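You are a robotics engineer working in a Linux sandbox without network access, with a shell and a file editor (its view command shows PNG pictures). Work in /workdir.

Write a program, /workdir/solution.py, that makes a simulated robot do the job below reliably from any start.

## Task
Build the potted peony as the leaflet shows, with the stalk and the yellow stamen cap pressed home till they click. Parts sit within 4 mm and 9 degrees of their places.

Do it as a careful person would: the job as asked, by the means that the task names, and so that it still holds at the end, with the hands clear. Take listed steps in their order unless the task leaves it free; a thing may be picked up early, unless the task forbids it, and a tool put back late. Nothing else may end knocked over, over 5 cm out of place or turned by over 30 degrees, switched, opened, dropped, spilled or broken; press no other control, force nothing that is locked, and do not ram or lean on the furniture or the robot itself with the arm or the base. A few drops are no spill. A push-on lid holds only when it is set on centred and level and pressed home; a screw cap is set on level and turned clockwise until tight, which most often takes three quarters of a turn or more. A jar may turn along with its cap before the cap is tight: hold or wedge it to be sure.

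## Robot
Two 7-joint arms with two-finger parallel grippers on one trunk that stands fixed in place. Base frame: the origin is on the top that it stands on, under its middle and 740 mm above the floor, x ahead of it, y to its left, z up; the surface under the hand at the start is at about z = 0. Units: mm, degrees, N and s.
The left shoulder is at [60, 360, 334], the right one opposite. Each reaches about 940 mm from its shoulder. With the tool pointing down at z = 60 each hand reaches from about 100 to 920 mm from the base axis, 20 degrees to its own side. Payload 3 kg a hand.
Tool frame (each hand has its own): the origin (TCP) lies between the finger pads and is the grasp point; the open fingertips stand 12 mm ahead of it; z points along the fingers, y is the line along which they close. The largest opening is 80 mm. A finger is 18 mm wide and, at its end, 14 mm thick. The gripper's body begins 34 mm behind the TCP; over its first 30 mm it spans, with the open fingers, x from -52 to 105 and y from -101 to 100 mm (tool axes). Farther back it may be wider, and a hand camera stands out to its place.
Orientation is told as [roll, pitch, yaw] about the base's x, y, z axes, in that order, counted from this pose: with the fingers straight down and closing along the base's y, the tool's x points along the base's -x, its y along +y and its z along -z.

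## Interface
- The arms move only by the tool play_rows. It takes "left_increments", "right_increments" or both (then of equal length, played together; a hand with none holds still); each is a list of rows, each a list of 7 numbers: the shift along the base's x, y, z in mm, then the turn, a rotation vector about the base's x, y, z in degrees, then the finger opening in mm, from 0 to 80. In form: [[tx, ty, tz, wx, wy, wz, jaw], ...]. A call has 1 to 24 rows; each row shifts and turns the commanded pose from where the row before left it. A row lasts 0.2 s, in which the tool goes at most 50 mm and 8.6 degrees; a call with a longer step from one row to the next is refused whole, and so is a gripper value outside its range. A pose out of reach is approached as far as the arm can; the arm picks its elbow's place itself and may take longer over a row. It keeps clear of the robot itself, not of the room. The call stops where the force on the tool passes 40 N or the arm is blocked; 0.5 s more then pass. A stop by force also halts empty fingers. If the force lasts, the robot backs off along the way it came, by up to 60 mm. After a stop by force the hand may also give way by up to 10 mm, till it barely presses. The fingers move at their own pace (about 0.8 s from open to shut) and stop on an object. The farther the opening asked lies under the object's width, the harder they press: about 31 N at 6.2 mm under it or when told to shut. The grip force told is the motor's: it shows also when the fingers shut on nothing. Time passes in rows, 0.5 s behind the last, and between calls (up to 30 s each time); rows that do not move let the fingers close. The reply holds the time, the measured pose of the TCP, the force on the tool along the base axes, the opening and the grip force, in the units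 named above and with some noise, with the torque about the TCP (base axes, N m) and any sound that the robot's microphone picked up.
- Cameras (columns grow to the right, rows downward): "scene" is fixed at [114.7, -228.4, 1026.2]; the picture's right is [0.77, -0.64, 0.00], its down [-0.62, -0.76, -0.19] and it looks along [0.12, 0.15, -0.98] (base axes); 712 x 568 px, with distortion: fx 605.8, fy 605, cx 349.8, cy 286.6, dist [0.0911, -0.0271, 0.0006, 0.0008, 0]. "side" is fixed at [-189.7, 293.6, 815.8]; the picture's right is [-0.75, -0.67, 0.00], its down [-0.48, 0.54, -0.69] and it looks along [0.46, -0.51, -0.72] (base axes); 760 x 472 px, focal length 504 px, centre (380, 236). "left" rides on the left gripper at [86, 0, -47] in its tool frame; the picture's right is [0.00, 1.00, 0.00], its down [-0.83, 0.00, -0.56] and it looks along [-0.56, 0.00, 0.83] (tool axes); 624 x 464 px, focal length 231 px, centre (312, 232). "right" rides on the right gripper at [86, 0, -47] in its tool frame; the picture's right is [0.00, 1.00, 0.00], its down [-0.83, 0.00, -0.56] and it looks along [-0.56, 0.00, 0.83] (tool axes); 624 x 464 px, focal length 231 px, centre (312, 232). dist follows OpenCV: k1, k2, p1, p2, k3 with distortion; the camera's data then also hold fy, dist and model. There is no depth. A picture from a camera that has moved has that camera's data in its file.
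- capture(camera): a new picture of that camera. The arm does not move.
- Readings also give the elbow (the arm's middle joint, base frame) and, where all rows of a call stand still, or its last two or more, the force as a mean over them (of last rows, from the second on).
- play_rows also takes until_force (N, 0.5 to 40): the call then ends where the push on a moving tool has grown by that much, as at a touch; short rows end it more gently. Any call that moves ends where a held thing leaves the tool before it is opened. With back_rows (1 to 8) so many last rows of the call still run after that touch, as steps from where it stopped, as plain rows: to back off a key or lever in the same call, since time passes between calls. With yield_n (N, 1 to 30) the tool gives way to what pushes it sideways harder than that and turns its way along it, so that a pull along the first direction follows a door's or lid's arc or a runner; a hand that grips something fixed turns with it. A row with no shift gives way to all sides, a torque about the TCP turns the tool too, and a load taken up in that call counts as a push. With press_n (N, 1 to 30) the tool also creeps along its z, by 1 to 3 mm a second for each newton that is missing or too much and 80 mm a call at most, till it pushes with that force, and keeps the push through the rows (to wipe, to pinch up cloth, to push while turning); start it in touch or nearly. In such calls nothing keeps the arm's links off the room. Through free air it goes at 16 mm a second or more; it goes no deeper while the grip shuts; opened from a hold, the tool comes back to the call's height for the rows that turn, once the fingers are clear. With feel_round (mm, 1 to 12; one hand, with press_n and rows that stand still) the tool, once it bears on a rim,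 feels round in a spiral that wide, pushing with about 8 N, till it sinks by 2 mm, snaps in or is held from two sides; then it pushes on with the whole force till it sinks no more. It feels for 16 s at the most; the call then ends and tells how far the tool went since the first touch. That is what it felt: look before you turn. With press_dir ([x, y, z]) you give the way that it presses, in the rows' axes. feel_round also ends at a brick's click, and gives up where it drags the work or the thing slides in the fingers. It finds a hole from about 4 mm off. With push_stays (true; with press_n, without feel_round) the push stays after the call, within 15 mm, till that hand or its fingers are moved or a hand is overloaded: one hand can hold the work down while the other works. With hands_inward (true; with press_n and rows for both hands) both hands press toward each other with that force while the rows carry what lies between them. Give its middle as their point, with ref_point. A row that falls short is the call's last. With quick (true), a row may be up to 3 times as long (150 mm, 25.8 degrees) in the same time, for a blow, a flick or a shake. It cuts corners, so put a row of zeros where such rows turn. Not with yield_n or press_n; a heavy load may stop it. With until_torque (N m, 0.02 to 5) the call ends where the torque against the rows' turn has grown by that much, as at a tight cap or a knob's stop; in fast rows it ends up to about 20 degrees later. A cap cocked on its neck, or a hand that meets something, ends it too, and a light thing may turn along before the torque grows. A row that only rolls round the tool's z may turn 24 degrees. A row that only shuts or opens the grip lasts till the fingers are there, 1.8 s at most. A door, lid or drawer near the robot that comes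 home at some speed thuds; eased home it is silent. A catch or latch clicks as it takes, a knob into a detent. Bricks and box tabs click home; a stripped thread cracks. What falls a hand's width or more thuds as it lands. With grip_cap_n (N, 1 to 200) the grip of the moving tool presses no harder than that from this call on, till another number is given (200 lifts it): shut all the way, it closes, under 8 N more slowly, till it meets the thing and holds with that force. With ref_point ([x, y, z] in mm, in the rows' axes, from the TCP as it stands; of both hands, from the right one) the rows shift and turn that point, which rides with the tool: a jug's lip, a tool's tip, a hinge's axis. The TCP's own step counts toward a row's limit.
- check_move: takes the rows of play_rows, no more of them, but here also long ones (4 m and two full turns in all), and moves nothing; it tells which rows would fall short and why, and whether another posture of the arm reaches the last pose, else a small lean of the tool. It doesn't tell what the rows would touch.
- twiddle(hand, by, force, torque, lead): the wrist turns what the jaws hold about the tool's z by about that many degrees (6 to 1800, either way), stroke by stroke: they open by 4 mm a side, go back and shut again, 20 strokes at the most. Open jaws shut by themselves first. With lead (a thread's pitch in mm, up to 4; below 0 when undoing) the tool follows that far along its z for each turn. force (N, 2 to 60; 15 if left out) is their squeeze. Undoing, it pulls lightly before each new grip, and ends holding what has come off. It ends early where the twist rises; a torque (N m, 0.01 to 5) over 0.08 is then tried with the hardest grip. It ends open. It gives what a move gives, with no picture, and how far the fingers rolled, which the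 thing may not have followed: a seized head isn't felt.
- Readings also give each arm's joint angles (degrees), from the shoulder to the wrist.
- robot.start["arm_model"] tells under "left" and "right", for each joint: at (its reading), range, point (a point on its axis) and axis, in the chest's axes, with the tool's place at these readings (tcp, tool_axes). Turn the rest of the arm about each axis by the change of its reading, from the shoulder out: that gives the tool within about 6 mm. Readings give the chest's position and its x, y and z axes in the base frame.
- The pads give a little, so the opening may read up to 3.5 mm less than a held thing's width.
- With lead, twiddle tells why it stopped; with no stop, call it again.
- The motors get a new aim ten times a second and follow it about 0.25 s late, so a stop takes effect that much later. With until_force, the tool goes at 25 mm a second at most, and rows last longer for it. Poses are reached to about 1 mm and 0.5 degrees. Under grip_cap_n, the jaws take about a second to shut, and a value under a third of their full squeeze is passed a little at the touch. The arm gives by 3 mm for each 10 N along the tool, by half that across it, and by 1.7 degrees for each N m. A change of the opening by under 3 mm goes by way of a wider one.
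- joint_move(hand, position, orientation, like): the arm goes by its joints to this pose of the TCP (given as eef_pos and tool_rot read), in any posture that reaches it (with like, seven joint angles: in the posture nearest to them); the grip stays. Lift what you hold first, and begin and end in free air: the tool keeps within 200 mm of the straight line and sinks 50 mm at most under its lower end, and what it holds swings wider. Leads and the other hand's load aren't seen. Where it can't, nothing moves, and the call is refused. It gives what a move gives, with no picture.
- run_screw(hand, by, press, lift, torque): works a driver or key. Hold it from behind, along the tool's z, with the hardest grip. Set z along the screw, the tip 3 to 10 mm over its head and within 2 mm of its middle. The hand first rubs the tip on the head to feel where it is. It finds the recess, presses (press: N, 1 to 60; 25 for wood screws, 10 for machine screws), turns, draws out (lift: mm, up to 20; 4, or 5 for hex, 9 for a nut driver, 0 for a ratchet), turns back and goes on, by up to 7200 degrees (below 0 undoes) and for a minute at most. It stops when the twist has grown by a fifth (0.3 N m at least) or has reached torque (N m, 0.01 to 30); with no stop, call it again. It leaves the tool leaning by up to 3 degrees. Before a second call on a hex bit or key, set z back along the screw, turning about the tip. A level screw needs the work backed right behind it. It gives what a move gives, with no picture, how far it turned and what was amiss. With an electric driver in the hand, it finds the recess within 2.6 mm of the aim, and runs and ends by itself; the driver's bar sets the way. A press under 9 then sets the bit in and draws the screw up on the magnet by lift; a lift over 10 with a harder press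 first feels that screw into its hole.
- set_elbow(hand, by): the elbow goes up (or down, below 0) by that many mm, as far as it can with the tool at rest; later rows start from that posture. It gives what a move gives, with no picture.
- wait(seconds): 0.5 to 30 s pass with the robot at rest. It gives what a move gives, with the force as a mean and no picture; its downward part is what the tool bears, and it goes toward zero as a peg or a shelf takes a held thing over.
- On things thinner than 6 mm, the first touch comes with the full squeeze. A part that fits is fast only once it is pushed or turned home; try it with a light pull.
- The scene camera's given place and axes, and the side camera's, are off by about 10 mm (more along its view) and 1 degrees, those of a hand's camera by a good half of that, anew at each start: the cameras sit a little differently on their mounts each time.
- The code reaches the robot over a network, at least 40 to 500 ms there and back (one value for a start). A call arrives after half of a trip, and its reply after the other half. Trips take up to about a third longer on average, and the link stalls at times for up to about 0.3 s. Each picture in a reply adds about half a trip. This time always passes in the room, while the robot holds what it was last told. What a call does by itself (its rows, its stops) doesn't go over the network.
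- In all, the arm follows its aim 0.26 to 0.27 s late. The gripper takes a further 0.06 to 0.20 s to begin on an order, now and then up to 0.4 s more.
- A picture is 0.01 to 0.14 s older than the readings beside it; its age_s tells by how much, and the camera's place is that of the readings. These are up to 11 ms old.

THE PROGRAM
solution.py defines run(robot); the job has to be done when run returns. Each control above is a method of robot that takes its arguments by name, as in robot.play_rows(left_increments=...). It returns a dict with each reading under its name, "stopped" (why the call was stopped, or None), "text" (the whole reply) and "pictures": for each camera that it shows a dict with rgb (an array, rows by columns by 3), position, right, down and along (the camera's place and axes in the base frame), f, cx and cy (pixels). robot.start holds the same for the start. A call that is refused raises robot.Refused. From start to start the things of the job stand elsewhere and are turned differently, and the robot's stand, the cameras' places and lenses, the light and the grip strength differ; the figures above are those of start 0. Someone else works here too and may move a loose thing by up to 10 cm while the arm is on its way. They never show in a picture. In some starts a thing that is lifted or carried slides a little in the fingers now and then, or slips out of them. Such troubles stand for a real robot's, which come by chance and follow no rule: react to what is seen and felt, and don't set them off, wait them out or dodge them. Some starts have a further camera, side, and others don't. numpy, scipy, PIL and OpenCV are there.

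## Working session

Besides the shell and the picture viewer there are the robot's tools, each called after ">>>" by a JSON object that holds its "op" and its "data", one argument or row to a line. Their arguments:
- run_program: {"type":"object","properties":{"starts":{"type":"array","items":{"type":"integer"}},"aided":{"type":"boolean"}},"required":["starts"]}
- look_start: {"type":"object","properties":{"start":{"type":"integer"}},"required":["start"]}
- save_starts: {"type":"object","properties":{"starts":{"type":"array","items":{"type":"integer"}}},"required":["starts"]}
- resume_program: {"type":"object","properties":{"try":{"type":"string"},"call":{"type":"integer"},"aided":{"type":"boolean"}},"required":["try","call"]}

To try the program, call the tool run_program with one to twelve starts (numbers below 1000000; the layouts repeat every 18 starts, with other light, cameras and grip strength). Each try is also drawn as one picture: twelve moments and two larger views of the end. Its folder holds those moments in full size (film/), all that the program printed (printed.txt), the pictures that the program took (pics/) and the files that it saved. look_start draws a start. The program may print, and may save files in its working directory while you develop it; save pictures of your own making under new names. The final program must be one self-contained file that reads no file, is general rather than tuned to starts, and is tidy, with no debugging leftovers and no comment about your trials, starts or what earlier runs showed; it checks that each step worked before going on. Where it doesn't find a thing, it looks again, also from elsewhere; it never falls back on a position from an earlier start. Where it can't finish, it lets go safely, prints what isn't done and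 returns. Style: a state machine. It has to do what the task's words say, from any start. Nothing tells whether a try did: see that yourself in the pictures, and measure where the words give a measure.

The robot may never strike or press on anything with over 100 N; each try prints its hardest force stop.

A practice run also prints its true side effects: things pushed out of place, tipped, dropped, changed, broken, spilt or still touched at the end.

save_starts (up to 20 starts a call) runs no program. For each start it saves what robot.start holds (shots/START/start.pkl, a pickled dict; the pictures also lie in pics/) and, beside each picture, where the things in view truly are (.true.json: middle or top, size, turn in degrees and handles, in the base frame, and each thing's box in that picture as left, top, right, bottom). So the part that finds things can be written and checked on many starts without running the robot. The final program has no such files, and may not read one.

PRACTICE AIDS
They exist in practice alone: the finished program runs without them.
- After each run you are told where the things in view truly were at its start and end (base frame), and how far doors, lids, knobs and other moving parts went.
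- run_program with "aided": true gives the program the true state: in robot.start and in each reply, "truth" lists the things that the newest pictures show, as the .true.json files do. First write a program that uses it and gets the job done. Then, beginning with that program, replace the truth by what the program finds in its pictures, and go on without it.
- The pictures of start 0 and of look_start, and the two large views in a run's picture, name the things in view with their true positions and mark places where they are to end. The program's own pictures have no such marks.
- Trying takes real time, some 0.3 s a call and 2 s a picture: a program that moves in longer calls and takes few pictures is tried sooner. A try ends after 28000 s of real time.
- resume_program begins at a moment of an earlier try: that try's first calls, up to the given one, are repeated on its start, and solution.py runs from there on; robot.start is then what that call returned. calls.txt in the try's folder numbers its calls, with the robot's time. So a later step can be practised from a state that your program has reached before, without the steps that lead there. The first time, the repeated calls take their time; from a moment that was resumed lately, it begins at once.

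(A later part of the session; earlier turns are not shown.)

```bash
cd /workdir; sed -n 331,600p src/60_builder.py
```

```text
            for lean, roll in itertools.product((18, 25, 35), (0.0, 90.0, 180.0, 270.0)):
                opening, reach = (0.0, 51) if roll % 180 else (30.0, 43)
                slant = turn(Y, -float(lean)) @ pose(rotation=DOWN) @ turn(Z, roll) @ pose(-FINGERTIP * Z)
                start, end = [frame @ pose(x * X) @ slant for x in (-35 - reach, way - reach)]
                cost = way / 3 - room / 2 + abs(swerve) / 3 - turned / 4 + reach
                options += [Option(cost, [start, end], opening, detail=apply(frame, way * X))] * int(room > 0)
        for self.hand in self.hands_from(self.hand):
            if ranked := arms.ranked(self.hand, options, ["pot"]):
                arms.set_jaws(self.hand, max(option.opening for option in ranked))
                option = arms.travel(self.hand, ranked)
                arms.set_jaws(self.hand, option.opening)
                *self.way_out, end = option.path
                arms.slide(self.hand, end, 4, until_force=PRESS)
                dbg("  pushed", difference(end, arms.tool(self.hand))[0], arms.reply[self.hand + "_force"])  #DBG
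                self.remember("pot", pose(option.detail - 26 * Z), 10)
                self.take_way_out()
                self.setbacks += 1
                return self.find
        raise Setback("there is no room to push it level")

    def look_ahead(self):
        """Has a part moved aside now if the plant, by the time that the part is wanted, would keep the hands from it."""
        if self.name not in self.places:
            return self.next_part
        kind, place, things = self.kind, self.places[self.name], self.arms.things
        middle = kind.middle(place) * [1, 1, 0]
        if np.linalg.norm(middle - self.plant[:3, 3]) > 200 + kind.radius:
            return self.next_part
        for hand in HANDS:
            self.arms.park(hand)
        guesses = [pose(middle + MAT_TOP * Z, place[:3, :3])]
        guesses += [on_its_side(kind, middle + (MAT_TOP + kind.radius) * Z, azimuth) for azimuth in (0, 60, 120)] * kind.rolls
        self.arms.things = things | {name: [cylinder(self.plant, PARTS[name].radius + 4, seat_height(name), TIP_HEIGHT
                                                     if name == "stalk" else seat_height(name) + 30)]
                                     for name in self.todo[:self.todo.index(self.name)]}
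        in_reach = all(any(len(self.takings(hand, guess, 2)) == 2 for hand in HANDS) for guess in guesses)
        self.arms.things = things
        return self.next_part if in_reach else self.find

    def pick(self):
        """Takes the part with a grip in which it can be threaded or, failing that, moved to a better place."""
        place = self.places[self.name]
        for takings in self.good_takings, self.righting_takings, self.takings, self.cramped_takings:
            for hand in self.hands_from(self.hand):
                if options := takings(hand, place):
                    self.hand = hand
                    self.take(options, place)
                    return self.move_aside if self.early else self.carry
        raise Setback("neither hand can get at it")

    def take(self, options, place):
        arms, hand = self.arms, self.hand
        arms.set_jaws(hand, max(option.opening for option in options))
        option = arms.travel(hand, options)
        arms.set_jaws(hand, option.opening)
        arms.rest(hand)
        if not self.kind.shape.still_at(arms.capture(hand), place):
            raise Setback("it has moved")
        far, near, taken = option.path
        self.way_out = [far]
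        arms.settle(hand, near)
        self.way_out = [near, far]
        stopped = arms.slide(hand, taken, 5, until_force=TOUCH)
        if np.linalg.norm(difference(arms.tool(hand), taken)[0]) > 3:
            raise Setback(f"the fingers did not get round it: {stopped}")
        self.grip, self.taken_from = option.detail, place
        arms.set_jaws(hand, 0)
        arms.rest(hand)
        dbg("  shut", arms.opening(hand), self.grip.width, difference(taken, arms.tool(hand))[0], angle_between(taken[:3, 2], -Z))  #DBG
        self.check_hold()
        self.forget(self.name)
        self.hold(self.grip)
        self.way_out = option.onward or self.way_out
        self.take_way_out()
        self.check_hold()

    def move_aside(self):
        """Puts the part down so that it can be taken with a better grip."""
        self.arms.park(OTHER[self.hand])
        options = self.puttings()
        load, self.arms.load[self.hand] = self.arms.load[self.hand], np.zeros((0, 4))
        better = (o for o in options if not lies(o.detail) or self.righting_takings(self.hand, o.detail)
                  or self.good_takings(self.hand, o.detail))
        better = list(itertools.islice(better, 3))
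        self.arms.load[self.hand] = load
        self.put_down(better or options)
        self.setbacks += 1
        return self.next_part if self.early else self.find if self.setbacks < TRIES else self.finish

    def carry(self):
        """Brings the part over the plant."""
        arms = self.arms
        arms.park(OTHER[self.hand])
        options = self.threadings(self.hand, self.grip)
        if not options:
            return self.move_aside
        option = arms.travel(self.hand, options)
        arms.rest(self.hand)
        self.check_hold()
        arms.claim(self.hand, option.path + option.onward)
        return self.aim

    def aim(self):
        """The other hand measures the held part and what it is to meet, in the same two pictures."""
        arms, kind, shape, tool = self.arms, self.kind, self.held_shape(), self.arms.tool(self.hand)
        part = tool @ inverse(self.grip.held)
        core, mouth = apply(part, shape.core.points), apply(self.plant, mouth_height(kind) * Z)
        centre = apply(part, shape.core.points[0] * Z)
        holder, body = arms.spheres(self.hand, loaded=False), Solids(kind.solids(part, 2))
        eyes = [(cost + 40 * (1 - share), eye) for cost, eye in eyes_round(centre, kind.sight)
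                if (share := share_in_sight(eye, core, holder)) > 0.35
                and line_is_free(eye, mouth, body) and share_in_sight(eye, mouth[None], holder)]
        pictures = self.look_twice(OTHER[self.hand], centre, eyes, (centre + mouth) / 2)
        self.check_hold()
        guide = POT.shape if kind is STALK else plain(stalk_tip(TIP_HEIGHT, min(TIP_HEIGHT - seat_height(self.name), 35)))
        plant = guide.fit(pictures, [self.plant], (15, 15, 3), 0.3)
        swing = min(12, 900 / (np.linalg.norm(centre - tool[:3, 3]) + 1))
        swung = tool @ turn(Y, swing * np.arange(-3, 4)) @ inverse(self.grip.held)
        guesses = np.concatenate([turned_about(p, shape.core.points[0, 2], leanings(12, 12)) for p in swung])
        found = shape.fit(pictures, guesses, (12, 12, 12))
        dbg_aim(self, pictures, part, found, plant)  #DBG
        if plant is None:
            self.move_plant(seek_plant(pictures, self.plant, seat_height(self.name)), 0)
            raise Setback("the plant is not where it was seen")
        self.move_plant(plant, mouth_height(kind))
        if found is None:
            raise Setback("it is not to be made out in the hand")
        self.hold(replace(self.grip, held=inverse(found) @ arms.tool(self.hand)))
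        return self.thread

    def thread(self):
        """Lines the part up, and lowers it gently as far as the hand has room."""
        arms, hand = self.arms, self.hand
        arms.claim(hand, None)
        level = with_axis(arms.tool(hand) @ inverse(self.grip.held), self.plant[:3, 2])
        spin = azimuth_of((inverse(self.plant) @ level)[:3, 0])
        if self.kind is SMALL_SPRAY:
            spin = min(self.spins(), key=lambda s: angle_between(heading(s), heading(spin)))
        frame = self.plant @ turn(Z, spin)
        for depth in threading_depths(self.name):
            option = threading(0, self.name, frame, self.grip, depth)
            if arms.can_slide(hand, [arms.tool(hand), *option.path, *option.onward], self.grip.opening):
                break
        else:
            raise Setback("the hand has no room to thread it")
        over, threaded = option.path
        arms.slide(hand, over)
        self.way_out = [over]
        arms.settle(hand, between(over, threaded, (HOVER - 6) / (HOVER + depth)))
        self.check_hold()
        home = mouth_height(self.kind) - seat_height(self.name)
        goal = shifted(threaded, -2 * frame[:3, 2]) if depth == home else threaded
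        arms.sounds.clear()
        stopped = arms.slide(hand, goal, 4, until_force=TOUCH)
        reached = depth - difference(threaded, arms.tool(hand))[0] @ frame[:3, 2]
        dbg("  threaded", depth, reached, arms.reply[hand + "_force"], arms.opening(hand))  #DBG
        if self.kind in (STALK, CAP) and stopped and reached > 2.5 and not arms.heard_click():
            arms.slide(hand, goal, 2, until_force=PRESS)
        elif reached < min(depth, 10) - 2:
            raise Setback("it did not go on")
        self.check_hold()
        self.clicked = arms.heard_click()
        if self.kind is STALK and not self.clicked:
            raise Setback("it did not click")
        self.way_out = option.onward
        self.remember(self.name, frame @ pose(seat_height(self.name) * Z))
        return self.release

    def release(self):
        self.released = True
        self.let_go()
        self.arms.rest(self.hand)
        self.take_way_out()
        self.clicked = self.clicked or self.arms.heard_click()
        return self.check

    def check(self):
        """Makes sure that the part sits in its place on the plant."""
        kind, seat = self.kind, self.plant @ pose(seat_height(self.name) * Z)
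        centre = apply(seat, kind.shape.core.points[0] * Z)
        pictures = self.look_closely(next(self.hands_from(OTHER[self.hand])), centre, kind.sight, [self.name, "stalk"])
        found = kind.shape.fit(pictures, [seat], (12, 12, 4) if kind is STALK else (4, 4, 8))
        dbg_dump("check", pictures=pictures, name=self.name, guess=seat, found=found)  #DBG
        if found is None:
            raise Setback("it is not seen in its place")
        dbg("  seat", apply(inverse(seat), found[:3, 3]), angle_between(found[:3, 2], seat[:3, 2]), azimuth_of(found[:3, 0]))  #DBG
        if kind is CAP and not self.clicked:
            self.remember(self.name, found)
            return self.press_cap
        if kind is STALK:
            self.move_plant(found @ pose(-SOCKET_FLOOR * Z), TIP_HEIGHT)
            seat = self.plant @ pose(SOCKET_FLOOR * Z)
        off = apply(found, kind.shape.core.points[0] * Z) - apply(seat, kind.shape.core.points[0] * Z)
        if np.linalg.norm(off) > 4 or angle_between(found[:3, 2], seat[:3, 2]) > 9:
            raise Setback("it does not sit in its place")
        self.remember(self.name, seat @ turn(Z, azimuth_of((inverse(seat) @ found)[:3, 0])))
        return self.next_part

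    def press_cap(self):
        """Pushes the cap home with the shut fingers."""
        arms, hand = self.arms, self.hand
        top = seat_height(self.name) + CAP.length + FINGERTIP
        paths = [[self.plant @ turn(Z, spin) @ pose((top + height) * Z, DOWN) for height in (APPROACH, -8)]
                 for spin in np.arange(0, 360, 30.0)]
        arms.park(OTHER[hand])
        arms.set_jaws(hand, 0)
        options = arms.ranked(hand, [Option(0, path, 0) for path in paths], ["stalk", self.name, self.built[-1]])
        *self.way_out, pressed = arms.travel(hand, options).path
        arms.settle(hand, between(self.way_out[0], pressed, 0.6))
        arms.slide(hand, pressed, 2, until_force=PRESS)
        dbg("  pressed", difference(pressed, arms.tool(hand))[0], arms.reply[hand + "_force"])  #DBG
        self.take_way_out()
        self.clicked = arms.heard_click()
        if not self.clicked:
            raise Setback("it did not click")
        return self.check

    def next_part(self):
        if (self.early or self.todo).pop(0) == "pot":
            self.early = self.todo[2:]
        self.released = self.clicked = False
        self.setbacks = self.arms.whim = 0
        return self.look_ahead if self.early else self.find if self.todo else self.finish

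    def recover(self):
        """Gets the hand clear and takes the step up again, with a growing liking for other ways to do it."""
        self.setbacks += 1
        self.arms.whim = 5.0 * self.setbacks
        self.arms.claim(self.hand, None)
        if self.setbacks > TRIES + 3:
            print("Not done:", ", ".join(self.todo) or "drawing the hands back")
            return None
        if self.grip and not self.holds_part():
            self.let_go()
        self.take_way_out()
        if self.setbacks > TRIES or not self.todo:
            return self.finish
        if not self.casts:
            return self.get_bearings
        if self.released:
            return self.check if self.setbacks % 3 else self.survey
        if self.grip:
            return self.move_aside if self.early or self.setbacks % 5 == 0 and self.kind is not STALK else self.carry
        return self.next_part if self.early and self.setbacks > 4 else self.find

    def finish(self):
        """Puts down what is still held, and draws both hands away."""
        if self.grip:
            self.put_down(self.puttings())
        for hand in HANDS:
            self.arms.park(hand)
        print("Not done: " + ", ".join(self.todo) if self.todo else "The peony is built.")
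        return None


def run(robot):
    Builder(robot).run()
```

```bash
cd /workdir; cat src/36_parts.py src/50_survey.py
```

```text
# ---------------------------------------------------------------------------------------------------- the parts

@dataclass
class Grip:
    """How the fingers take a part: the tool's pose in the part's frame before and after they shut."""
    cost: float
    taken: np.ndarray
    held: np.ndarray
    opening: float
    width: float

    def standing(self, lean):
        """The part's pose with its foot on the ground, leaning so far that the hand, on the side of +x, rises."""
        return pose(lean / 7 * Z) @ turn(Y, -float(lean)) @ turn(Z, -azimuth_of(-self.held[:3, 2]))

    def can_stand_it(self):
        spheres = moved_balls(self.standing(15) @ self.held, hand_balls(self.opening))
        return (spheres[:, 2] - spheres[:, 3]).min() > 1


@dataclass(eq=False)
class Kind:
    """A sort of part. Its length is that of its hub; its sight, the elevations from which the hub shows."""
    colour: str
    length: float
    radius: float
    shape: Shape
    bulk: list
    grips: list
    sight: tuple = (15, 25, 35)
    rolls: bool = False

    def solids(self, place, slop=0.0):
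        return [Solid(place @ s.at, (s.half[0], s.half[1], s.half[2] + slop), s.radius + slop) for s in self.bulk]

    def middle(self, place):
        return apply(place, self.length / 2 * Z)

    def footprint(self, points):
        """How far points lie outside of the part, as seen from above; a long one lies along x."""
        if self is STALK:
            return np.hypot(np.maximum(np.abs(points[..., 0]) - self.length / 2, 0), points[..., 1]) - self.radius
        if not self.shape.folds:
            return np.hypot(points[..., 0], points[..., 1]) - self.radius
        margin = self.shape.whole.points[len(self.shape.core.points):, :2].reshape(self.shape.folds, -1, 2)
        blades = [cv2.convexHull(np.r_[blade, [[0, 0]]].astype(np.float32)) for blade in margin]
        return np.reshape([-max(cv2.pointPolygonTest(blade, point, True) for blade in blades)
                           for point in points[..., :2].reshape(-1, 2).tolist()], points.shape[:-1])

    def spheres(self):
        """Spheres that cover the part."""
        if self.radius < 10:
            return balls(4 * Z, (self.length - 4) * Z, int(self.length / 14) + 1, self.radius + 4)
        height = max(s.at[2, 3] + s.half[2] for s in self.bulk)
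        size = min(height / 2 + 1, 18)
        levels = np.linspace(height - size + 3, size, int(height / size / 1.5) or 1)
        return np.concatenate([np.c_[np.r_[circle(self.radius + 5 - size, z, 12), [z * Z]], np.full(13, size)] for z in levels])


def side_grips(place, roll, spins, opening, width, leans=(0, 12, 21, 28, 35, 44, 51, 56)):
    """The fingers shut on two sides; the tool may lean about the line along which they shut."""
    tools = [(abs(lean) / 1.5, turn(Z, float(spin)) @ pose(place, DOWN) @ turn(Z, float(roll + flip)) @ turn(Y, float(lean)))
             for spin in spins for flip in (0, 180) for lean in {*leans, *np.negative(leans)}]
    return [Grip(cost, tool, tool, opening, width) for cost, tool in tools]


def awkward(grips):
    return [replace(grip, cost=grip.cost + 40) for grip in grips]


def rim_grips(place, lean, settled):
    """One finger in the bowl and one outside; the ring swings round till its petals lie flat between them."""
    return [Grip(0, *[turn(Z, float(spin)) @ pose(place) @ turn(Y, float(angle)) @ pose(rotation=DOWN) @ turn(Z, roll)
                      for angle in (lean, settled)], 28, 11)
            for spin in range(0, 360, 15) for roll in (90.0, -90.0)]


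def lying_grips(kind, place):
    """Grips on a part that lies on its side: slanting from its top end, or on its two ends."""
    upward = turn(Z, azimuth_of(place[2, :3]))
    ends = [pose()] + [pose(kind.length * Z) @ turn(X, 180.0)] * (kind is SLEEVE)
    grips = []
    for slant, flip, inset, end in itertools.product((43, 47, 55, 61, 66, 78, 90), (0.0, 180.0), (2, 5, 8), ends):
        corner = pose((1 - kind.radius, 0, kind.length - inset)) @ turn(Y, float(slant)) @ pose(rotation=DOWN)
        tool = corner @ pose((-9 * (slant < 90), 0, -FINGERTIP)) @ turn(Z, flip)
        grips.append(Grip(abs(slant - 47) / 3 + 2 * abs(inset - 4), upward @ end @ tool, tool, 2 * kind.radius + 14,
                          2 * kind.radius))
    flat = on_its_side(kind, kind.radius * Z, 0) @ turn(Z, 180.0)
    for grip in awkward(side_grips((0, 0, 17.5), 90, [0], kind.length + 18, kind.length)) * (kind is not STALK):
        grips.append(replace(grip, taken=upward @ inverse(flat) @ grip.taken, held=inverse(flat) @ grip.held))
    return grips


def grips_at(kind, place):
    return lying_grips(kind, place) if lies(place) else kind.grips


def hub(radius, top, wall_from):
    return rim(radius, top - 0.4, 1) + rim(BORE, top - 0.3, 1, False) + wall(radius, wall_from, top)


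def spray(margin, grip_at, width):
    reach, half_width = margin[-1][0], max(point[1] for point in margin)
    blades = [Solid(turn(Z, 120.0 * k) @ pose((0.6 * reach, 0, 13)), (0.4 * reach - half_width, 0, 8), half_width + 1)
              for k in range(3)]
    return Kind("green", 16, reach, Shape(hub(7.2, 16, 5), hub(7.2, 16, 5) + leaves(margin, 3), 3),
                blades + [cylinder(pose(), 9, 0, 16)], side_grips((grip_at, 0, 20), 0, (0, 120, 240), width + 20, width),
                (20, 30, 40))


def petal_ring(colour, inner, outer, grips, sight):
    """A bowl of two layers of petals, each given by the radius and the height of its rim."""
    core = hub(7.4, 16, 7)
    bulk = [cylinder(pose(), 0.65 * outer[0], 0, 12), cylinder(pose(), outer[0] + 1.5, 12, inner[1] + 1)]
    return Kind(colour, 16, outer[0], Shape(core, core + rim(*inner, 1, slack=0.8) + rim(*outer, 1, slack=0.8)),
                bulk, grips, sight)


def plain(outline):
    return Shape(outline, outline)


def stalk_tip(top, bare):
    """The stalk's upper end at this height, with so much of it bare."""
    return rim(3.9, top - 1.8, 1) + rim(2.5, top, 1, False) + wall(3.85, top - bare, top - 1)


BORE = 4.65
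ALL_ROUND = range(0, 180, 15)
SOCKET_MOUTH, SOCKET_FLOOR, COLLAR_TOP = 65, 36, 56.5
SOCKET = rim(6, SOCKET_MOUTH, 1, False) + rim(9.2, 64.4, 1)
FOOT, TIP = rim(3.9, 1.5, -1) + wall(3.85, 1, 30), stalk_tip(210, 25)
SHAFT = wall(3.85, 30, 50) + rim(7.2, 55, 1, slack=0.5) + wall(3.85, 62, 150)
STALK_FOOT = Shape(FOOT, FOOT + SHAFT)

POT = Kind("green", 0, 44, Shape(SOCKET, SOCKET + rim(44.25, 70, 1, False, 0.3) + rim(48, 69, 1, slack=0.3)),
           [cylinder(pose(), 42, 0, 35), cylinder(pose(), 45, 35, 56), cylinder(pose(), 49.5, 56, 71)], [])
STALK = Kind("green", 210, 4, Shape(TIP, TIP + wall(3.85, 150, 185) + SHAFT), [cylinder(pose(), 4, 0, 210)],
             side_grips((0, 0, 200), 0, ALL_ROUND, 30, 7.5, (0, 15)), (20, 30, 40), True)
SLEEVE = Kind("green", 25, 7, plain(tube(7, BORE, 0.2, 24.7)), [cylinder(pose(), 7, 0, 25)],
              side_grips((0, 0, 20.5), 0, ALL_ROUND, 32, 13.5), rolls=True)
CAP_BODY = rim(7.8, 17, 1) + wall(7.8, 0, 17) + rim(7.7, 0.2, -1)
CAP = Kind("yellow", 20, 8, Shape(CAP_BODY, CAP_BODY + rim(7.8, 9, 0, slack=0.5) + rim(4.5, 20, 1, slack=0.6)),
           [cylinder(pose(), 8, 0, 20)], side_grips((0, 0, 23), 0, ALL_ROUND, 32, 15, (0, 12, 21))
           + side_grips((0, 0, 20), 0, ALL_ROUND, 32, 15, (28, 35, 44, 51, 56)), rolls=True)
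LARGE_SPRAY = spray([(7, 1.8, 5.7), (19.9, 9.8, 11.3), (32.8, 15.9, 16.1), (45.7, 16.9, 19.1), (58.6, 11.7, 19.7),
                     (71.5, 0, 18.1)], 42, 34)
SMALL_SPRAY = spray([(7, 1.6, 4.8), (16, 7.4, 10.7), (25, 11.7, 15.4), (34, 12.3, 18.4), (43, 8.6, 19.1), (52, 0, 17.6)],
                    31, 25)
SEPAL = [(8, 1.6, 7), (11.7, 4.3, 9.7), (15.5, 5.7, 11.7), (19.2, 5.5, 12.9), (22.9, 3.9, 13), (26.6, 0, 11.9)]
CALYX = Kind("green", 14, 26.6, Shape(hub(8.3, 14.3, 2), hub(8.3, 14.3, 2) + leaves(SEPAL, 5), 5),
             [cylinder(pose(), 27, 0, 15)], side_grips((3, 0, 17.5), 90, range(0, 360, 72), 66, 45)
             + awkward(side_grips((23, 0, 17.5), 0, range(0, 360, 72), 26, 11)), (20, 30, 40))
LARGE_RING = petal_ring("pale", (47.5, 31.5), (52.5, 26.3), rim_grips((45, 0, 30), 31, 48), (27, 33, 39))
MEDIUM_RING = petal_ring("pink", (37.75, 31), (42.75, 25.2), rim_grips((36, 0, 30.5), 26, 43), (32, 38, 44))
SMALL_RING = petal_ring("pink", (25, 25.8), (27.75, 21.5), side_grips((0, 0, 24), 0, ALL_ROUND, 72, 53.5), (36, 42, 48))

# In the leaflet's order.
PARTS = {"pot": POT, "stalk": STALK, "large leaf spray": LARGE_SPRAY, "lower sleeve": SLEEVE,
         "small leaf spray": SMALL_SPRAY, "upper sleeve": SLEEVE, "calyx": CALYX, "large petal ring": LARGE_RING,
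         "medium petal ring": MEDIUM_RING, "small petal ring": SMALL_RING, "stamen cap": CAP}
TIP_HEIGHT = SOCKET_FLOOR + STALK.length


def seat_height(name):
    """How high over the pot's bottom the part's foot belongs."""
    if name == "stalk":
        return SOCKET_FLOOR
    below = list(PARTS)[2:list(PARTS).index(name)]
    return SOCKET_FLOOR + COLLAR_TOP + sum(PARTS[other].length for other in below)


# ---------------------------------------------------------------------------------------------------- the overview

def table_grid(step, height):
    xs, ys = np.arange(-40, 760, step), np.arange(-620, 620, step)
    return np.stack(np.broadcast_arrays(xs[:, None], ys[None, :], float(height)), -1)


def middle_of(layers):
    """The median over the pictures that show a place; NaN where none does."""
    ordered, count = np.sort(layers, 0), np.isfinite(layers).sum(0)
    return np.take_along_axis(ordered, np.maximum(count - 1, 0)[None] // 2, 0)[0]


def chroma_at(picture, points):
    """The picture's chroma at the points; NaN where it does not show them."""
    return np.where(picture.shows(points)[..., None], sample(picture.chroma(), picture.project(points)), np.nan)


def find_mat(pictures):
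    """The pose of the blue-grey mat's middle on the wooden table."""
    step = 2.5
    grid = table_grid(step, MAT_TOP)
    blueness = np.clip(middle_of(np.array([chroma_at(p, grid) @ [-1, 1] for p in pictures])), -0.55, 0.1)
    blueness = np.nan_to_num(blueness - np.nanmean(blueness)).astype(np.float32)
    offsets = np.stack(np.broadcast_arrays(np.arange(-76, 77)[:, None], np.arange(-128, 129)[None, :], 0), -1) * step
    best = 0, None
    for yaw in np.arange(-6, 6.1, 1.0):
        beyond = (np.abs(apply(turn(Z, -yaw), offsets))[..., :2] - MAT_HALF).max(-1)
        kernel = (-np.clip(beyond / step, -1, 1) * (np.abs(beyond) < 15)).astype(np.float32)
        score = cv2.filter2D(blueness, -1, 2 * kernel / np.abs(kernel).sum(), borderType=cv2.BORDER_CONSTANT)
        if score.max() > best[0]:
            best = score.max(), pose(grid[np.unravel_index(score.argmax(), score.shape)] * [1, 1, 0]) @ turn(Z, yaw)
    dbg("mat", best[0], best[1], azimuth_of(best[1][:3, 0]))  #DBG
    if best[0] < 0.08:
        raise Setback("the mat is not to be seen")
    return best[1]


def overviews(eye, target, roll):
    """Views of the target from about this eye, with about this roll."""
    return [Option(abs(twist) / 3 + rise / 4 + lift / 4, [viewing_pose(eye + rise * Z, target, roll + twist, lift)])
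            for twist in (0, -20, 20, -45, 45, -80, 80) for rise in (0, 50) for lift in (0, 20)]


def first_views(hand):
    return overviews(np.array([400, 230 * SIDE[hand], 440]), np.array([310, 80 * SIDE[hand], 0]), 0)


# Eye and target for the left hand in the mat's frame, and the camera's roll; the right hand's are mirrored.
TABLE_VIEWS = [((-110, 210, 400), (-120, 230, 0), 0), ((-120, 50, 400), (-150, 50, 0), -25),
               ((70, 250, 400), (80, 250, 0), 25), ((60, 60, 400), (60, 60, 0), -20)]
LEAFLET_VIEWS = [((40, 90, 330), (230, 20, 130), 0), ((130, 0, 380), (210, 0, 100), -75),
                 ((60, 200, 340), (220, 40, 120), 80), ((150, 110, 390), (200, 30, 90), 150)]


def survey_views(hand, mat, views):
    mirror = np.array([1, SIDE[hand], 1])
    return [overviews(apply(mat, eye * mirror), apply(mat, target * mirror), roll * SIDE[hand])
            for eye, target, roll in views]


# Chroma less that of the mat, which takes out the cast of the camera and the light.
COLOURS = {"ground": [(0, 0), (0.23, -0.27), (0.1, -0.07), (-0.8, 0)], "green": [(-0.25, -0.57)], "pale": [(0.28, 0)],
           "pink": [(0.6, 0.14), (1.05, 0.22)], "yellow": [(0.27, -1.0)]}
MAP_STEP = 2.0
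LEVEL = 2.5


def mat_chroma(pictures, mat):
    points = apply(mat, np.stack(np.meshgrid(*[np.arange(-h, h, 8) for h in MAT_HALF], [MAT_TOP]), -1).reshape(-1, 3))
    return np.nanmedian([chroma_at(picture, points) for picture in pictures], (0, 1))


def colour_maps(pictures, casts, height, screens):
    """The table from above, in a plane at this height: how much of each colour each place has in most pictures."""
    grid, shares = table_grid(MAP_STEP, height), {colour: [] for colour in COLOURS}
    for picture in pictures:
        chroma = (chroma_at(picture, grid) - casts[picture.hand]).astype(np.float32)
        rays = grid[::3, ::3] - picture.eye
        hidden = free_ranges(picture.eye, unit(rays), screens) < np.linalg.norm(rays, axis=-1)
        hidden |= angle_between(rays, -Z) > 58
        chroma[cv2.resize(hidden.astype(np.uint8), chroma.shape[1::-1]) > 0] = np.nan
        nearness = {colour: sum(((chroma[..., 0] - red) ** 2 + (chroma[..., 1] - blue) ** 2 + 0.002) ** -2
                                for red, blue in samples) for colour, samples in COLOURS.items()}
        for colour in COLOURS:
            shares[colour].append(nearness[colour] / sum(nearness.values()))
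    return {colour: np.nan_to_num(middle_of(np.array(layers))) for colour, layers in shares.items()}


def spot(kind, maps, taken):
    """Where, outside of the solids, the part's footprint stands out best: its pose on the table, or None."""
    grid, share = table_grid(MAP_STEP, 20), maps[kind.colour].copy()
    marked = share > 0.02
    share[marked] *= Solids(taken).clearances(grid[marked][:, None], 0.0) > 1
    half = int(max(kind.radius, kind.length / 2) / MAP_STEP) + 12
    span = np.arange(-half, half + 1) * MAP_STEP
    offsets = np.stack(np.broadcast_arrays(span[:, None], span, 0.0), -1)
    best, margin = (0.45 if kind.radius > 40 else 0.28, None), 8 if kind.rolls else 4
    spins = np.arange(0, 360 / kind.shape.folds, 8.0) if kind.shape.folds else [0.0]
    for spin in np.arange(0, 180, 2.5) if kind is STALK else spins:
        beyond = kind.footprint(apply(turn(Z, -spin), offsets))
        inside, around = beyond < -1, (beyond > margin) & (beyond < margin + 8)
        score = cv2.filter2D(share, -1, inside / inside.sum() - around / around.sum(), borderType=cv2.BORDER_CONSTANT)
        if score.max() > best[0]:
            place = grid[np.unravel_index(score.argmax(), score.shape)]
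            best = score.max(), pose((*place[:2], MAT_TOP / 2)) @ turn(Z, spin)
    dbg("  spot", kind.colour, kind.radius, best[0], best[1] if best[1] is None else best[1][:2, 3])  #DBG
    return best[1]


def on_its_side(kind, middle, azimuth):
    return pose(middle) @ turn(Z, float(azimuth)) @ turn(Y, 90.0) @ pose(-kind.length / 2 * Z)


def lies(place):
    return angle_between(place[:3, 2], Z) > 60


def at_rest(kind, found):
    """The measured pose made true to the mat or the table, where it lies about flat on one of them."""
    axis = found[:3, 2] * [1, 1, 0] if lies(found) else Z
    pivot = kind.length / 2 if lies(found) else kind.shape.core.points[0, 2]
    flat = with_axis(found @ pose(pivot * Z), axis) @ pose(-pivot * Z)
    bottom = flat[2, 3] - kind.radius * lies(found)
    ground = MAT_TOP * (bottom > MAT_TOP / 2)
    level = angle_between(found[:3, 2], axis) < (LEVEL if kind is POT else 4) and abs(bottom - ground) < 3
    return shifted(flat, (ground - bottom) * Z) if level else found


def resting_poses(kind, place):
    """Guesses at how a part seen there may rest: upright, leaning, or on its side."""
    x, y, _ = kind.middle(place)
    if kind is STALK:
        return [place] + [on_its_side(kind, (x, y, 10), azimuth_of(-place[:3, 2]))] * int(lies(place))
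    upright = turned_about(pose((x, y, MAT_TOP / 2)), kind.shape.core.points[0, 2], leanings(12 if kind is POT else 48, 12))
    return list(upright) + [on_its_side(kind, (x, y, 12), azimuth) for azimuth in range(0, 360, 15)] * kind.rolls


# ---------------------------------------------------------------------------------------------------- close views

EYE_TO_TOOL = [(abs(lift - 20) / 5, turn(Z, float(roll)) @ turn(X, -float(lift)) @ inverse(LENS))
               for roll in range(0, 360, 30) for lift in (12, 28)]


def eyes_round(centre, elevations, ranges=(125, 165, 205)):
    """Places for the camera all round the centre, each with a cost."""
    middle = elevations[len(elevations) // 2]
    return [((distance - ranges[0]) / 4 + abs(elevation - middle) / 3, centre + distance * heading(azimuth, elevation))
            for azimuth in range(0, 360, 20) for elevation in elevations for distance in ranges]


def apart_from(picture, centre, eyes):
    """The eyes from which the centre is seen across the way that the picture shows it, the squarest cheapest."""
    angles = angle_between(np.array([eye for _, eye in eyes]) - centre, picture.eye - centre)
    return [(cost + max(0, 55 - angle, angle - 120) / 1.5, eye) for (cost, eye), angle in zip(eyes, angles) if angle > 30]


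def seek_plant(pictures, plant, height):
    """Where the plant, built up to this height, may have been moved to: the pose that suits the pictures best."""
    outline = POT.shape.whole + wall(40, 25, 45, 1.0)
    if height > SOCKET_FLOOR:
        outline += stalk_tip(TIP_HEIGHT, TIP_HEIGHT - height)
    steps = np.arange(-112, 113, 3.5)
    poses = np.array([shifted(plant, (x, y, 0)) for x in steps for y in steps if np.hypot(x, y) < 114])
    total, count = agreement(outline, pictures, poses, wide=True)
    best = np.argmax(total - 0.2 * count)
    dbg("  plant sought", total[best] / max(count[best], 1), count[best], poses[best])  #DBG
    return poses[best] if total[best] > 0.4 * count[best] + 10 else plant


def line_is_free(eye, point, solids, from_point=12):
    reach = np.linalg.norm(eye - point)
    return solids.clearances(point + np.arange(from_point, reach, 4)[:, None] * unit(eye - point), 0.0) > 1.5


def views_from(eyes, target):
    options = []
    for cost, eye in eyes:
        camera = with_axis(pose(eye, DOWN), target - eye)
        options += [Option(cost + extra, [camera @ to_tool]) for extra, to_tool in EYE_TO_TOOL]
    return options
```

```bash
cd /workdir; cat tmp/fake2.py; cat tmp/scene.py; cat tmp/ed.py; cat tmp/t39.py; cat src/dev_tail.py
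```

```text
"""planning test: kinematic robot, vision replaced by the truth"""
import sys,pickle,time,numpy as np,glob,json
sys.path.insert(0,'/workdir/tmp')
from fake import make
P={}; exec(open('/workdir/tmp/prog.py').read(),P); globals().update({k:v for k,v in P.items() if not k.startswith('__')})
def truth(s):
    tr=[]
    for g in sorted(glob.glob(f'/workdir/shots/{s}/pics/*.true.json')):
        t=json.load(open(g))
        for x in (t if isinstance(t,list) else t['things']):
            if not any(y['name']==x['name'] and y['centre']==x['centre'] for y in tr): tr.append(x)
    return tr
def go(s,verbose):
    f=make(P,s); tr=truth(s); st=(np.array([t for t in tr if t['name']=='leaflet'][0]['centre'])-[260,0,0]); mat=pose((st[0],st[1],0))
    T={}
    for n,k in PARTS.items():
        c=[t for t in tr if t['name']==TRUE_NAMES.get(n,n)]
        if not c: print('missing',n); t=dict(centre=[st[0],st[1]-200 if 'upper' in n else st[1]+150,0],yaw=0,tilt=0,foot_top_z=[8,0],name=n)
        else: t=c[-1 if 'upper' in n else 0]
        if 'upper' in n and len(c)<2: print('one sleeve')
        p=np.array(t['centre'],float)
        if 'spray' in n: p-=heading(t['yaw'])*(17 if 'large' in n else 12)
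        if t['tilt']<5 and t['foot_top_z'][0]>-1: T[n]=pose((*p[:2],t['foot_top_z'][0]))@turn(Z,float(t['yaw']))
        else:
            q=apply(inverse(mat),p)[:2]; e=np.abs(q)-MAT_HALF; ax=e.argmax(); out=np.eye(3)[ax]*np.sign(q[ax])
            R=turn(np.cross(Z,out),float(t['tilt'] or 15))@turn(Z,float(t['yaw'])); h={'pot':33}.get(n,k.length/2 if k.rolls else 7 if n=='calyx' else 10 if 'spray' in n else 14)
            if t['tilt']>80: p[2]=k.radius
            T[n]=pose(p)@R@pose(-h*Z)
    P['find_mat']=lambda p:mat; P['calibrate']=lambda p:dict.fromkeys(HANDS,np.eye(4)); P['mat_chroma']=lambda p,m:0
    P['_state']['robot']=spy=Spy(f,save=False); b=Builder(spy); log=[]
    import os,shutil; fo=f'/workdir/tmp/fk{s}'; shutil.rmtree(fo,ignore_errors=True); os.makedirs(fo); P['_state'].update(folder=fo,s=0)
    if not verbose: P['dbg']=lambda *a:log.append(a)
    def stock(pictures,names):
        for n in names: b.remember(n,T[n],7)
    b.take_stock=stock; moved=set(); pd=b.put_down
    def put_down(o): was=T[b.name][:2,3].round(); pd(o); moved.add(b.name); print('   moved','early' if b.early else '',b.name,was,'->',b.places[b.name][:2,3].round(),'lies' if lies(b.places[b.name]) else '')
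    b.put_down=put_down
    def fit(self,pictures,guesses,reach,firm=15):
        if sys._getframe(1).f_code.co_name=='find':
            if (b.setbacks and b.name=='pot') or b.name in moved: T[b.name]=b.places[b.name] if lies(b.places[b.name]) else with_axis(b.places[b.name],Z); moved.discard(b.name); T[b.name]=at_rest(b.kind,T[b.name])
            return T[b.name]
        vis=[self.core.seen(p,guesses[21 if len(guesses)==49 else 0][None])[3].mean().round(2).item() for p in pictures]
        if min(vis)<.3: print('   low vis',b.name,sys._getframe(1).f_code.co_name,vis)
        return guesses[21] if len(guesses)==49 else guesses[0]
    Shape.fit=fit; Shape.still_at=lambda *a:True
    b.holds_part=lambda:b.grip is not None; b.arms.heard_click=lambda:True
    op=b.arms.opening; b.arms.opening=lambda h:b.grip.width if b.grip and h==b.hand and b.arms.jaws[h]==0 else op(h)
    rec=b.recover
    def recover():
        if b.setbacks>=6 and not b.early and not b.grip and not b.released:
            print('   SKIP',b.name,T[b.name][:3,3].round(),'from pot',(T[b.name][:2,3]-b.plant[:2,3]).round(),'tilt',tilt_of(T[b.name]).round(),'mat',mat[:2,3]); b.remember(b.name,b.plant@pose(seat_height(b.name)*Z)); return b.next_part
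        return rec()
    b.recover=recover
    def pr(*a):
        if a!=getattr(pr,'last',0): print('   ',*a,[x[0] for x in log if x[0] in dir(b)][-1:],'s%d'%P['_state']['s'])
        pr.last=a
    if not verbose: P['print']=pr
    t=time.process_time(); print('== start',s,'pot',T['pot'][:2,3]); b.run(); print('   calls',spy.calls,'cpu %.0f'%(time.process_time()-t),'noroute',sum(a[0]=='no route' for a in log),'depths',[round(a[1]) for a in log if a[0]=='  threaded'],'lean',[round(a[4]) for a in log if a[0]=='  shut'],flush=True)
for s in sys.argv[2:]: go(int(s),sys.argv[1]=='v')
"""a builder in a made-up state, on the kinematic stand-in"""
import sys,time,numpy as np
sys.path.insert(0,'/workdir/tmp')
from fake import make
P={}; exec(open('/workdir/tmp/prog.py').read(),P); globals().update({k:v for k,v in P.items() if not k.startswith('__')})
def scene(name,pot,mat=(365,0)):
    f=make(P,17); P['_state']['robot']=spy=Spy(f,save=False); b=Builder(spy); b.mat=pose((*mat,0)); b.casts={1:1}
    b.arms.room=table_and_mat(b.mat)+furniture(b.mat)
    b.todo=list(PARTS)[list(PARTS).index(name):]
    b.remember('pot',pose(pot))
    for n in b.built[1:]: b.remember(n,b.plant@pose(seat_height(n)*Z))
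    for h in HANDS: b.arms.park(h)
    return b
def load(path):
    import pickle
    d=pickle.load(open(path,'rb')); f=make(P,17); P['_state']['robot']=spy=Spy(f,save=False); b=Builder(spy)
    for k,v in d['b'].items(): setattr(b,k,Grip(**v['grip']) if isinstance(v,dict) and 'grip' in v else v)
    for k,v in d['arms'].items(): setattr(b.arms,k,v)
    b.arms.things={n:[Solid(**s) for s in ss] for n,ss in d['things'].items()}
    b.arms.room=table_and_mat(b.mat)+furniture(b.mat)
    for h in HANDS: f.q[h]=np.array(d['reply'][h+'_joint angles']); f.op[h]=d['reply'][h+'_opening']
    if "pot" in b.places: b.remember("pot",b.plant)
    b.arms.reply=f.reply(); print('state',d['state'],[b.name],b.hand,'setbacks',b.setbacks)
    return b
def why(b,hand,options,ignore=()):
    from collections import Counter
    pl=Planner(b.arms,hand); S=Solids(b.arms.solids(ignore)); out=Counter(); best={}
    named=[('stand',s) for s in robot_stand()]+[('room%d'%i,s) for i,s in enumerate(b.arms.room)]+[(n,s) for n,ss in b.arms.things.items() for s in ss]
    def culprit(tools,sp,ign):
        c=sp[:,:3]@np.array(tools)[:,:3,:3].transpose(0,2,1)+np.array(tools)[:,None,:3,3]
        return min([(sphere_clearances(pl.other_arm,c,sp[:,3]).min(),'otherarm')]+[(Solids([s]).clearances(c,sp[:,3]).min(),n) for n,s in named if n not in ign])
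    for o in options:
        steps=along(o.path); loaded=b.arms.on_tool(hand,o.opening)
        g=pl.hand_gaps(steps,hand_balls(o.opening),S).min() if steps else 45
        if g<SNUG: k='slide:'+culprit(steps,hand_balls(o.opening),ignore)[1]
        elif (g:=pl.hand_gaps(o.path[:1],loaded,pl.solids)[0])<(5 if steps else VIEW_ROOM): k='start:'+culprit(o.path[:1],loaded,())[1]
        elif not len(ps:=pl.arm.solutions(o.path[0])): k='noIK'
        elif (g:=pl.gaps(ps,loaded,pl.solids).max())<4: k='armgap'
        elif pl.with_posture(o,S) is None: k='glide'
        else: k='OK'
        out[k]+=1; best[k]=max(best.get(k,-99),g)
        if k=='armgap' and g>-8:
            q=ps[pl.gaps(ps,loaded,pl.solids).argmax()]; c,r,l=pl.arm.body(q,loaded); m=l>=2; print('      armgap %.1f'%g,q.round(),'solids %.0f other %.0f'%(pl.solids.clearances(c[:,m],r[m]+ARM_ROOM*(l[m]<7))[0],sphere_clearances(pl.other_arm,c[:,m],r[m])[0])) if out[k]%5==1 else 0
    print('  ',hand,len(options),{k:(v,round(float(best[k]),1)) for k,v in out.items()})
def why_pick(b):
    r=b.arms.ranked
    for h in HANDS:
        b.arms.park(OTHER[h]); b.arms.ranked=lambda hand,options,ignore=(),enough=10: why(b,hand,options,ignore)
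        b.takings(h,b.places[b.name]); b.arms.ranked=r
def sub(f,a,b,n=1):
    f='/workdir/src/'+f; s=open(f).read(); assert s.count(a)>=1,(f,a); open(f,'w').write(s.replace(a,b) if n==0 else s.replace(a,b,n))
def cut(f,a,b,new):
    f='/workdir/src/'+f; s=open(f).read(); i=s.index(a); j=s.index(b,i) if b else len(s); open(f,'w').write(s[:i]+new+s[j:])
exec(open('/workdir/tmp/scene.py').read())
def details(b,hand,q):
    pl=Planner(b.arms,hand); sp=b.arms.on_tool(hand); c,r,l=pl.arm.body(q,sp); c=c[0]; D=cdist(c,c)-r-r[:,None]; mv=l>=2
    def m(a,b_):
        d=np.where(a[:,None]&b_[None],D,99); i,j=np.unravel_index(d.argmin(),d.shape); return '%.0f(%d-%d)'%(d.min(),l[i],l[j])
    T=pl.arm.tool(q)
    print(hand,'tcp',T[:3,3].round(),'z',T[:3,2].round(1),'q',q.round(),'self',m(l<=2,l>=5),m(l==5,l==8),'solids',[round(float(pl.solids.clearances(c[l==k],r[l==k]+ARM_ROOM*(k<7)))) for k in range(2,9)],'other %.0f'%sphere_clearances(pl.other_arm,c[None,mv],r[mv])[0])
if __name__=='__main__':
  for a in sys.argv[1:]:
    s,n=a.split(':'); b=load(f'/workdir/tmp/fk{s}/s{int(n):03d}.pkl' if '_' not in s else f'/workdir/runs/{s}/s{int(n):03d}.pkl')
    for h in HANDS: details(b,h,b.arms.posture(h))


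# ---- development only
import pickle, time, os
np.set_printoptions(suppress=True, precision=2, linewidth=200)
_state = {"n": 0, "robot": None, "truth": {}}


def _fmt(a):
    if isinstance(a, (float, np.floating)): return "%.2f" % a
    if isinstance(a, np.ndarray) and a.shape == (4, 4): return "%s z%s" % (np.round(a[:3, 3], 1), np.array2string(a[:3, 2], precision=3))
    return str(a)


def dbg(*a):
    r = _state["robot"]
    print("[%s c%s]" % (r.time if r else "", r.calls if r else ""), *[_fmt(x) for x in a], flush=True)


def dbg_picture(p):
    _state["n"] += 1
    p.number = _state["n"]
    r = _state["robot"]
    if r is None or not r.save: return
    d = {k: v for k, v in p.__dict__.items() if k != "rgb"}
    d["png"] = cv2.imencode(".png", p.rgb)[1]
    d["truth"] = r.truth
    pickle.dump(d, open("p%03d.pkl" % p.number, "wb"))


def dbg_dump(tag, **k):
    r = _state["robot"]
    if r is None or not r.save: return
    _state["d"] = _state.get("d", 0) + 1
    k["tag"] = tag
    if "pictures" in k:
        k["cameras"] = [p.camera for p in k["pictures"]]
        k["pictures"] = [p.number for p in k["pictures"]]
    k["truth"] = list(_state["truth"].values())
    pickle.dump(k, open("d%03d.pkl" % _state["d"], "wb"))


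def dbg_joints(hand, goal, got):
    if np.abs(goal - got).max() > 5: dbg("joints off", hand, goal, got - goal)


class Spy:
    def __init__(s, robot, save=True):
        s.r, s.start, s.Refused, s.time, s.calls, s.truth, s.save = robot, robot.start, robot.Refused, 0, 0, robot.start.get("truth"), save
        s.keep(s.truth)

    def keep(s, truth):
        seen = {}
        for t in truth or []:
            seen.setdefault(t["name"], []).append(t)
        for n, ts in seen.items():
            for t in ts:
                key = (n, tuple(t["centre"])) if n in ("stem sleeve", "folded teal t-shirt") else n
                _state["truth"][key] = t

    def __getattr__(s, name):
        def call(**k):
            s.calls += 1
            o = getattr(s.r, name)(**k)
            s.time = o.get("time", s.time)
            if name == "capture": s.truth = o.get("truth"); s.keep(s.truth)
            if o.get("heard"): dbg("heard", o["heard"])
            if o.get("stopped") and "as much as was asked" not in o["stopped"]: dbg("STOPPED", name, o["stopped"][:70], [(o[h + "_eef_pos"], o[h + "_opening"]) for h in HANDS if h + " hand" in o["stopped"]], o.get("hardest press of base, trunk or arm so far"))
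            return o
        return call


_run = run


def run(robot):
    _state["robot"] = Spy(robot)
    t = time.process_time()
    try:
        _run(_state["robot"])
    finally:
        dbg("cpu", time.process_time() - t, "pictures", _state["n"], "MB", __import__("resource").getrusage(0).ru_maxrss // 1024)


def dbg_fit(shape, pictures, poses, best, total, count):
    _state["fit"] = (total / np.maximum(count, 1), count)
    if _state["robot"] is not None:
        t, c = agreement(shape.whole, pictures, np.array(poses))
        dbg("  fit", [p.number for p in pictures], total / np.maximum(count, 1), count, (t - .3 * c).round(), best)


TRUE_NAMES = {"pot": "weighted pot", "stalk": "flower stalk", "lower sleeve": "stem sleeve", "upper sleeve": "stem sleeve"}


def dbg_state(b, state):
    _state["s"] = _state.get("s", 0) + 1
    dbg(state.__name__, (b.early + b.todo)[:1], b.hand, "s%d cpu %.0f" % (_state["s"], time.process_time()))
    plain = lambda v: {"grip": vars(v)} if isinstance(v, Grip) else v
    d = dict(b={k: plain(v) for k, v in vars(b).items() if k != "arms" and not callable(v)}, state=state.__name__,
             arms={k: v for k, v in vars(b.arms).items() if k in ("jaws", "mount_error", "load", "claimed", "whim")},
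             things={n: [vars(s) for s in ss] for n, ss in b.arms.things.items()},
             reply={k: v for k, v in b.arms.reply.items() if k.startswith(("left_", "right_"))})
    if _state["robot"].save: pickle.dump(d, open("s%03d.pkl" % _state["s"], "wb"))
    elif _state.get("folder"): pickle.dump(d, open(_state["folder"] + "/s%03d.pkl" % _state["s"], "wb"))


def dbg_aim(b, pictures, part, found, plant):
    dbg_dump("aim", pictures=pictures, name=b.name, guess=part, found=found, plant=plant, plant_guess=b.plant, tool=b.arms.tool(b.hand))
    dbg("  eyes", [(round(azimuth_of(p.eye - part[:3, 3])), round(np.linalg.norm(p.eye - part[:3, 3]))) for p in pictures])
    if found is not None:
        h = inverse(found) @ b.arms.tool(b.hand); g = b.grip.held
        dbg("  in hand", inverse(b.arms.tool(b.hand))[:3, :3] @ (found[:3, 3] - part[:3, 3]), "tilt", angle_between(found[:3, 2], part[:3, 2]),
            "tcp r,h", np.hypot(*h[:2, 3]), h[2, 3], "lean", angle_between(h[:3, 2], -Z), "was", angle_between(g[:3, 2], -Z))
    if plant is not None:
        dbg("  plant", apply(plant, 246 * Z) - apply(b.plant, 246 * Z), apply(plant, 246 * Z))


def dbg_slide(arms, hand, goal):
    _state["slide"] = arms.posture(hand), arms.tool(hand)


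def dbg_slid(arms, hand):
    if "slide" not in _state: return
    q, t = _state.pop("slide")
    f = arms.kinematics[hand].follow(q, along([t, arms.tool(hand)]))
    if f is None or np.abs(f[-1] - arms.posture(hand)).max() > 4: dbg("  drift", hand, q.round(), None if f is None else (f[-1] - q).round(), (arms.posture(hand) - q).round())
```

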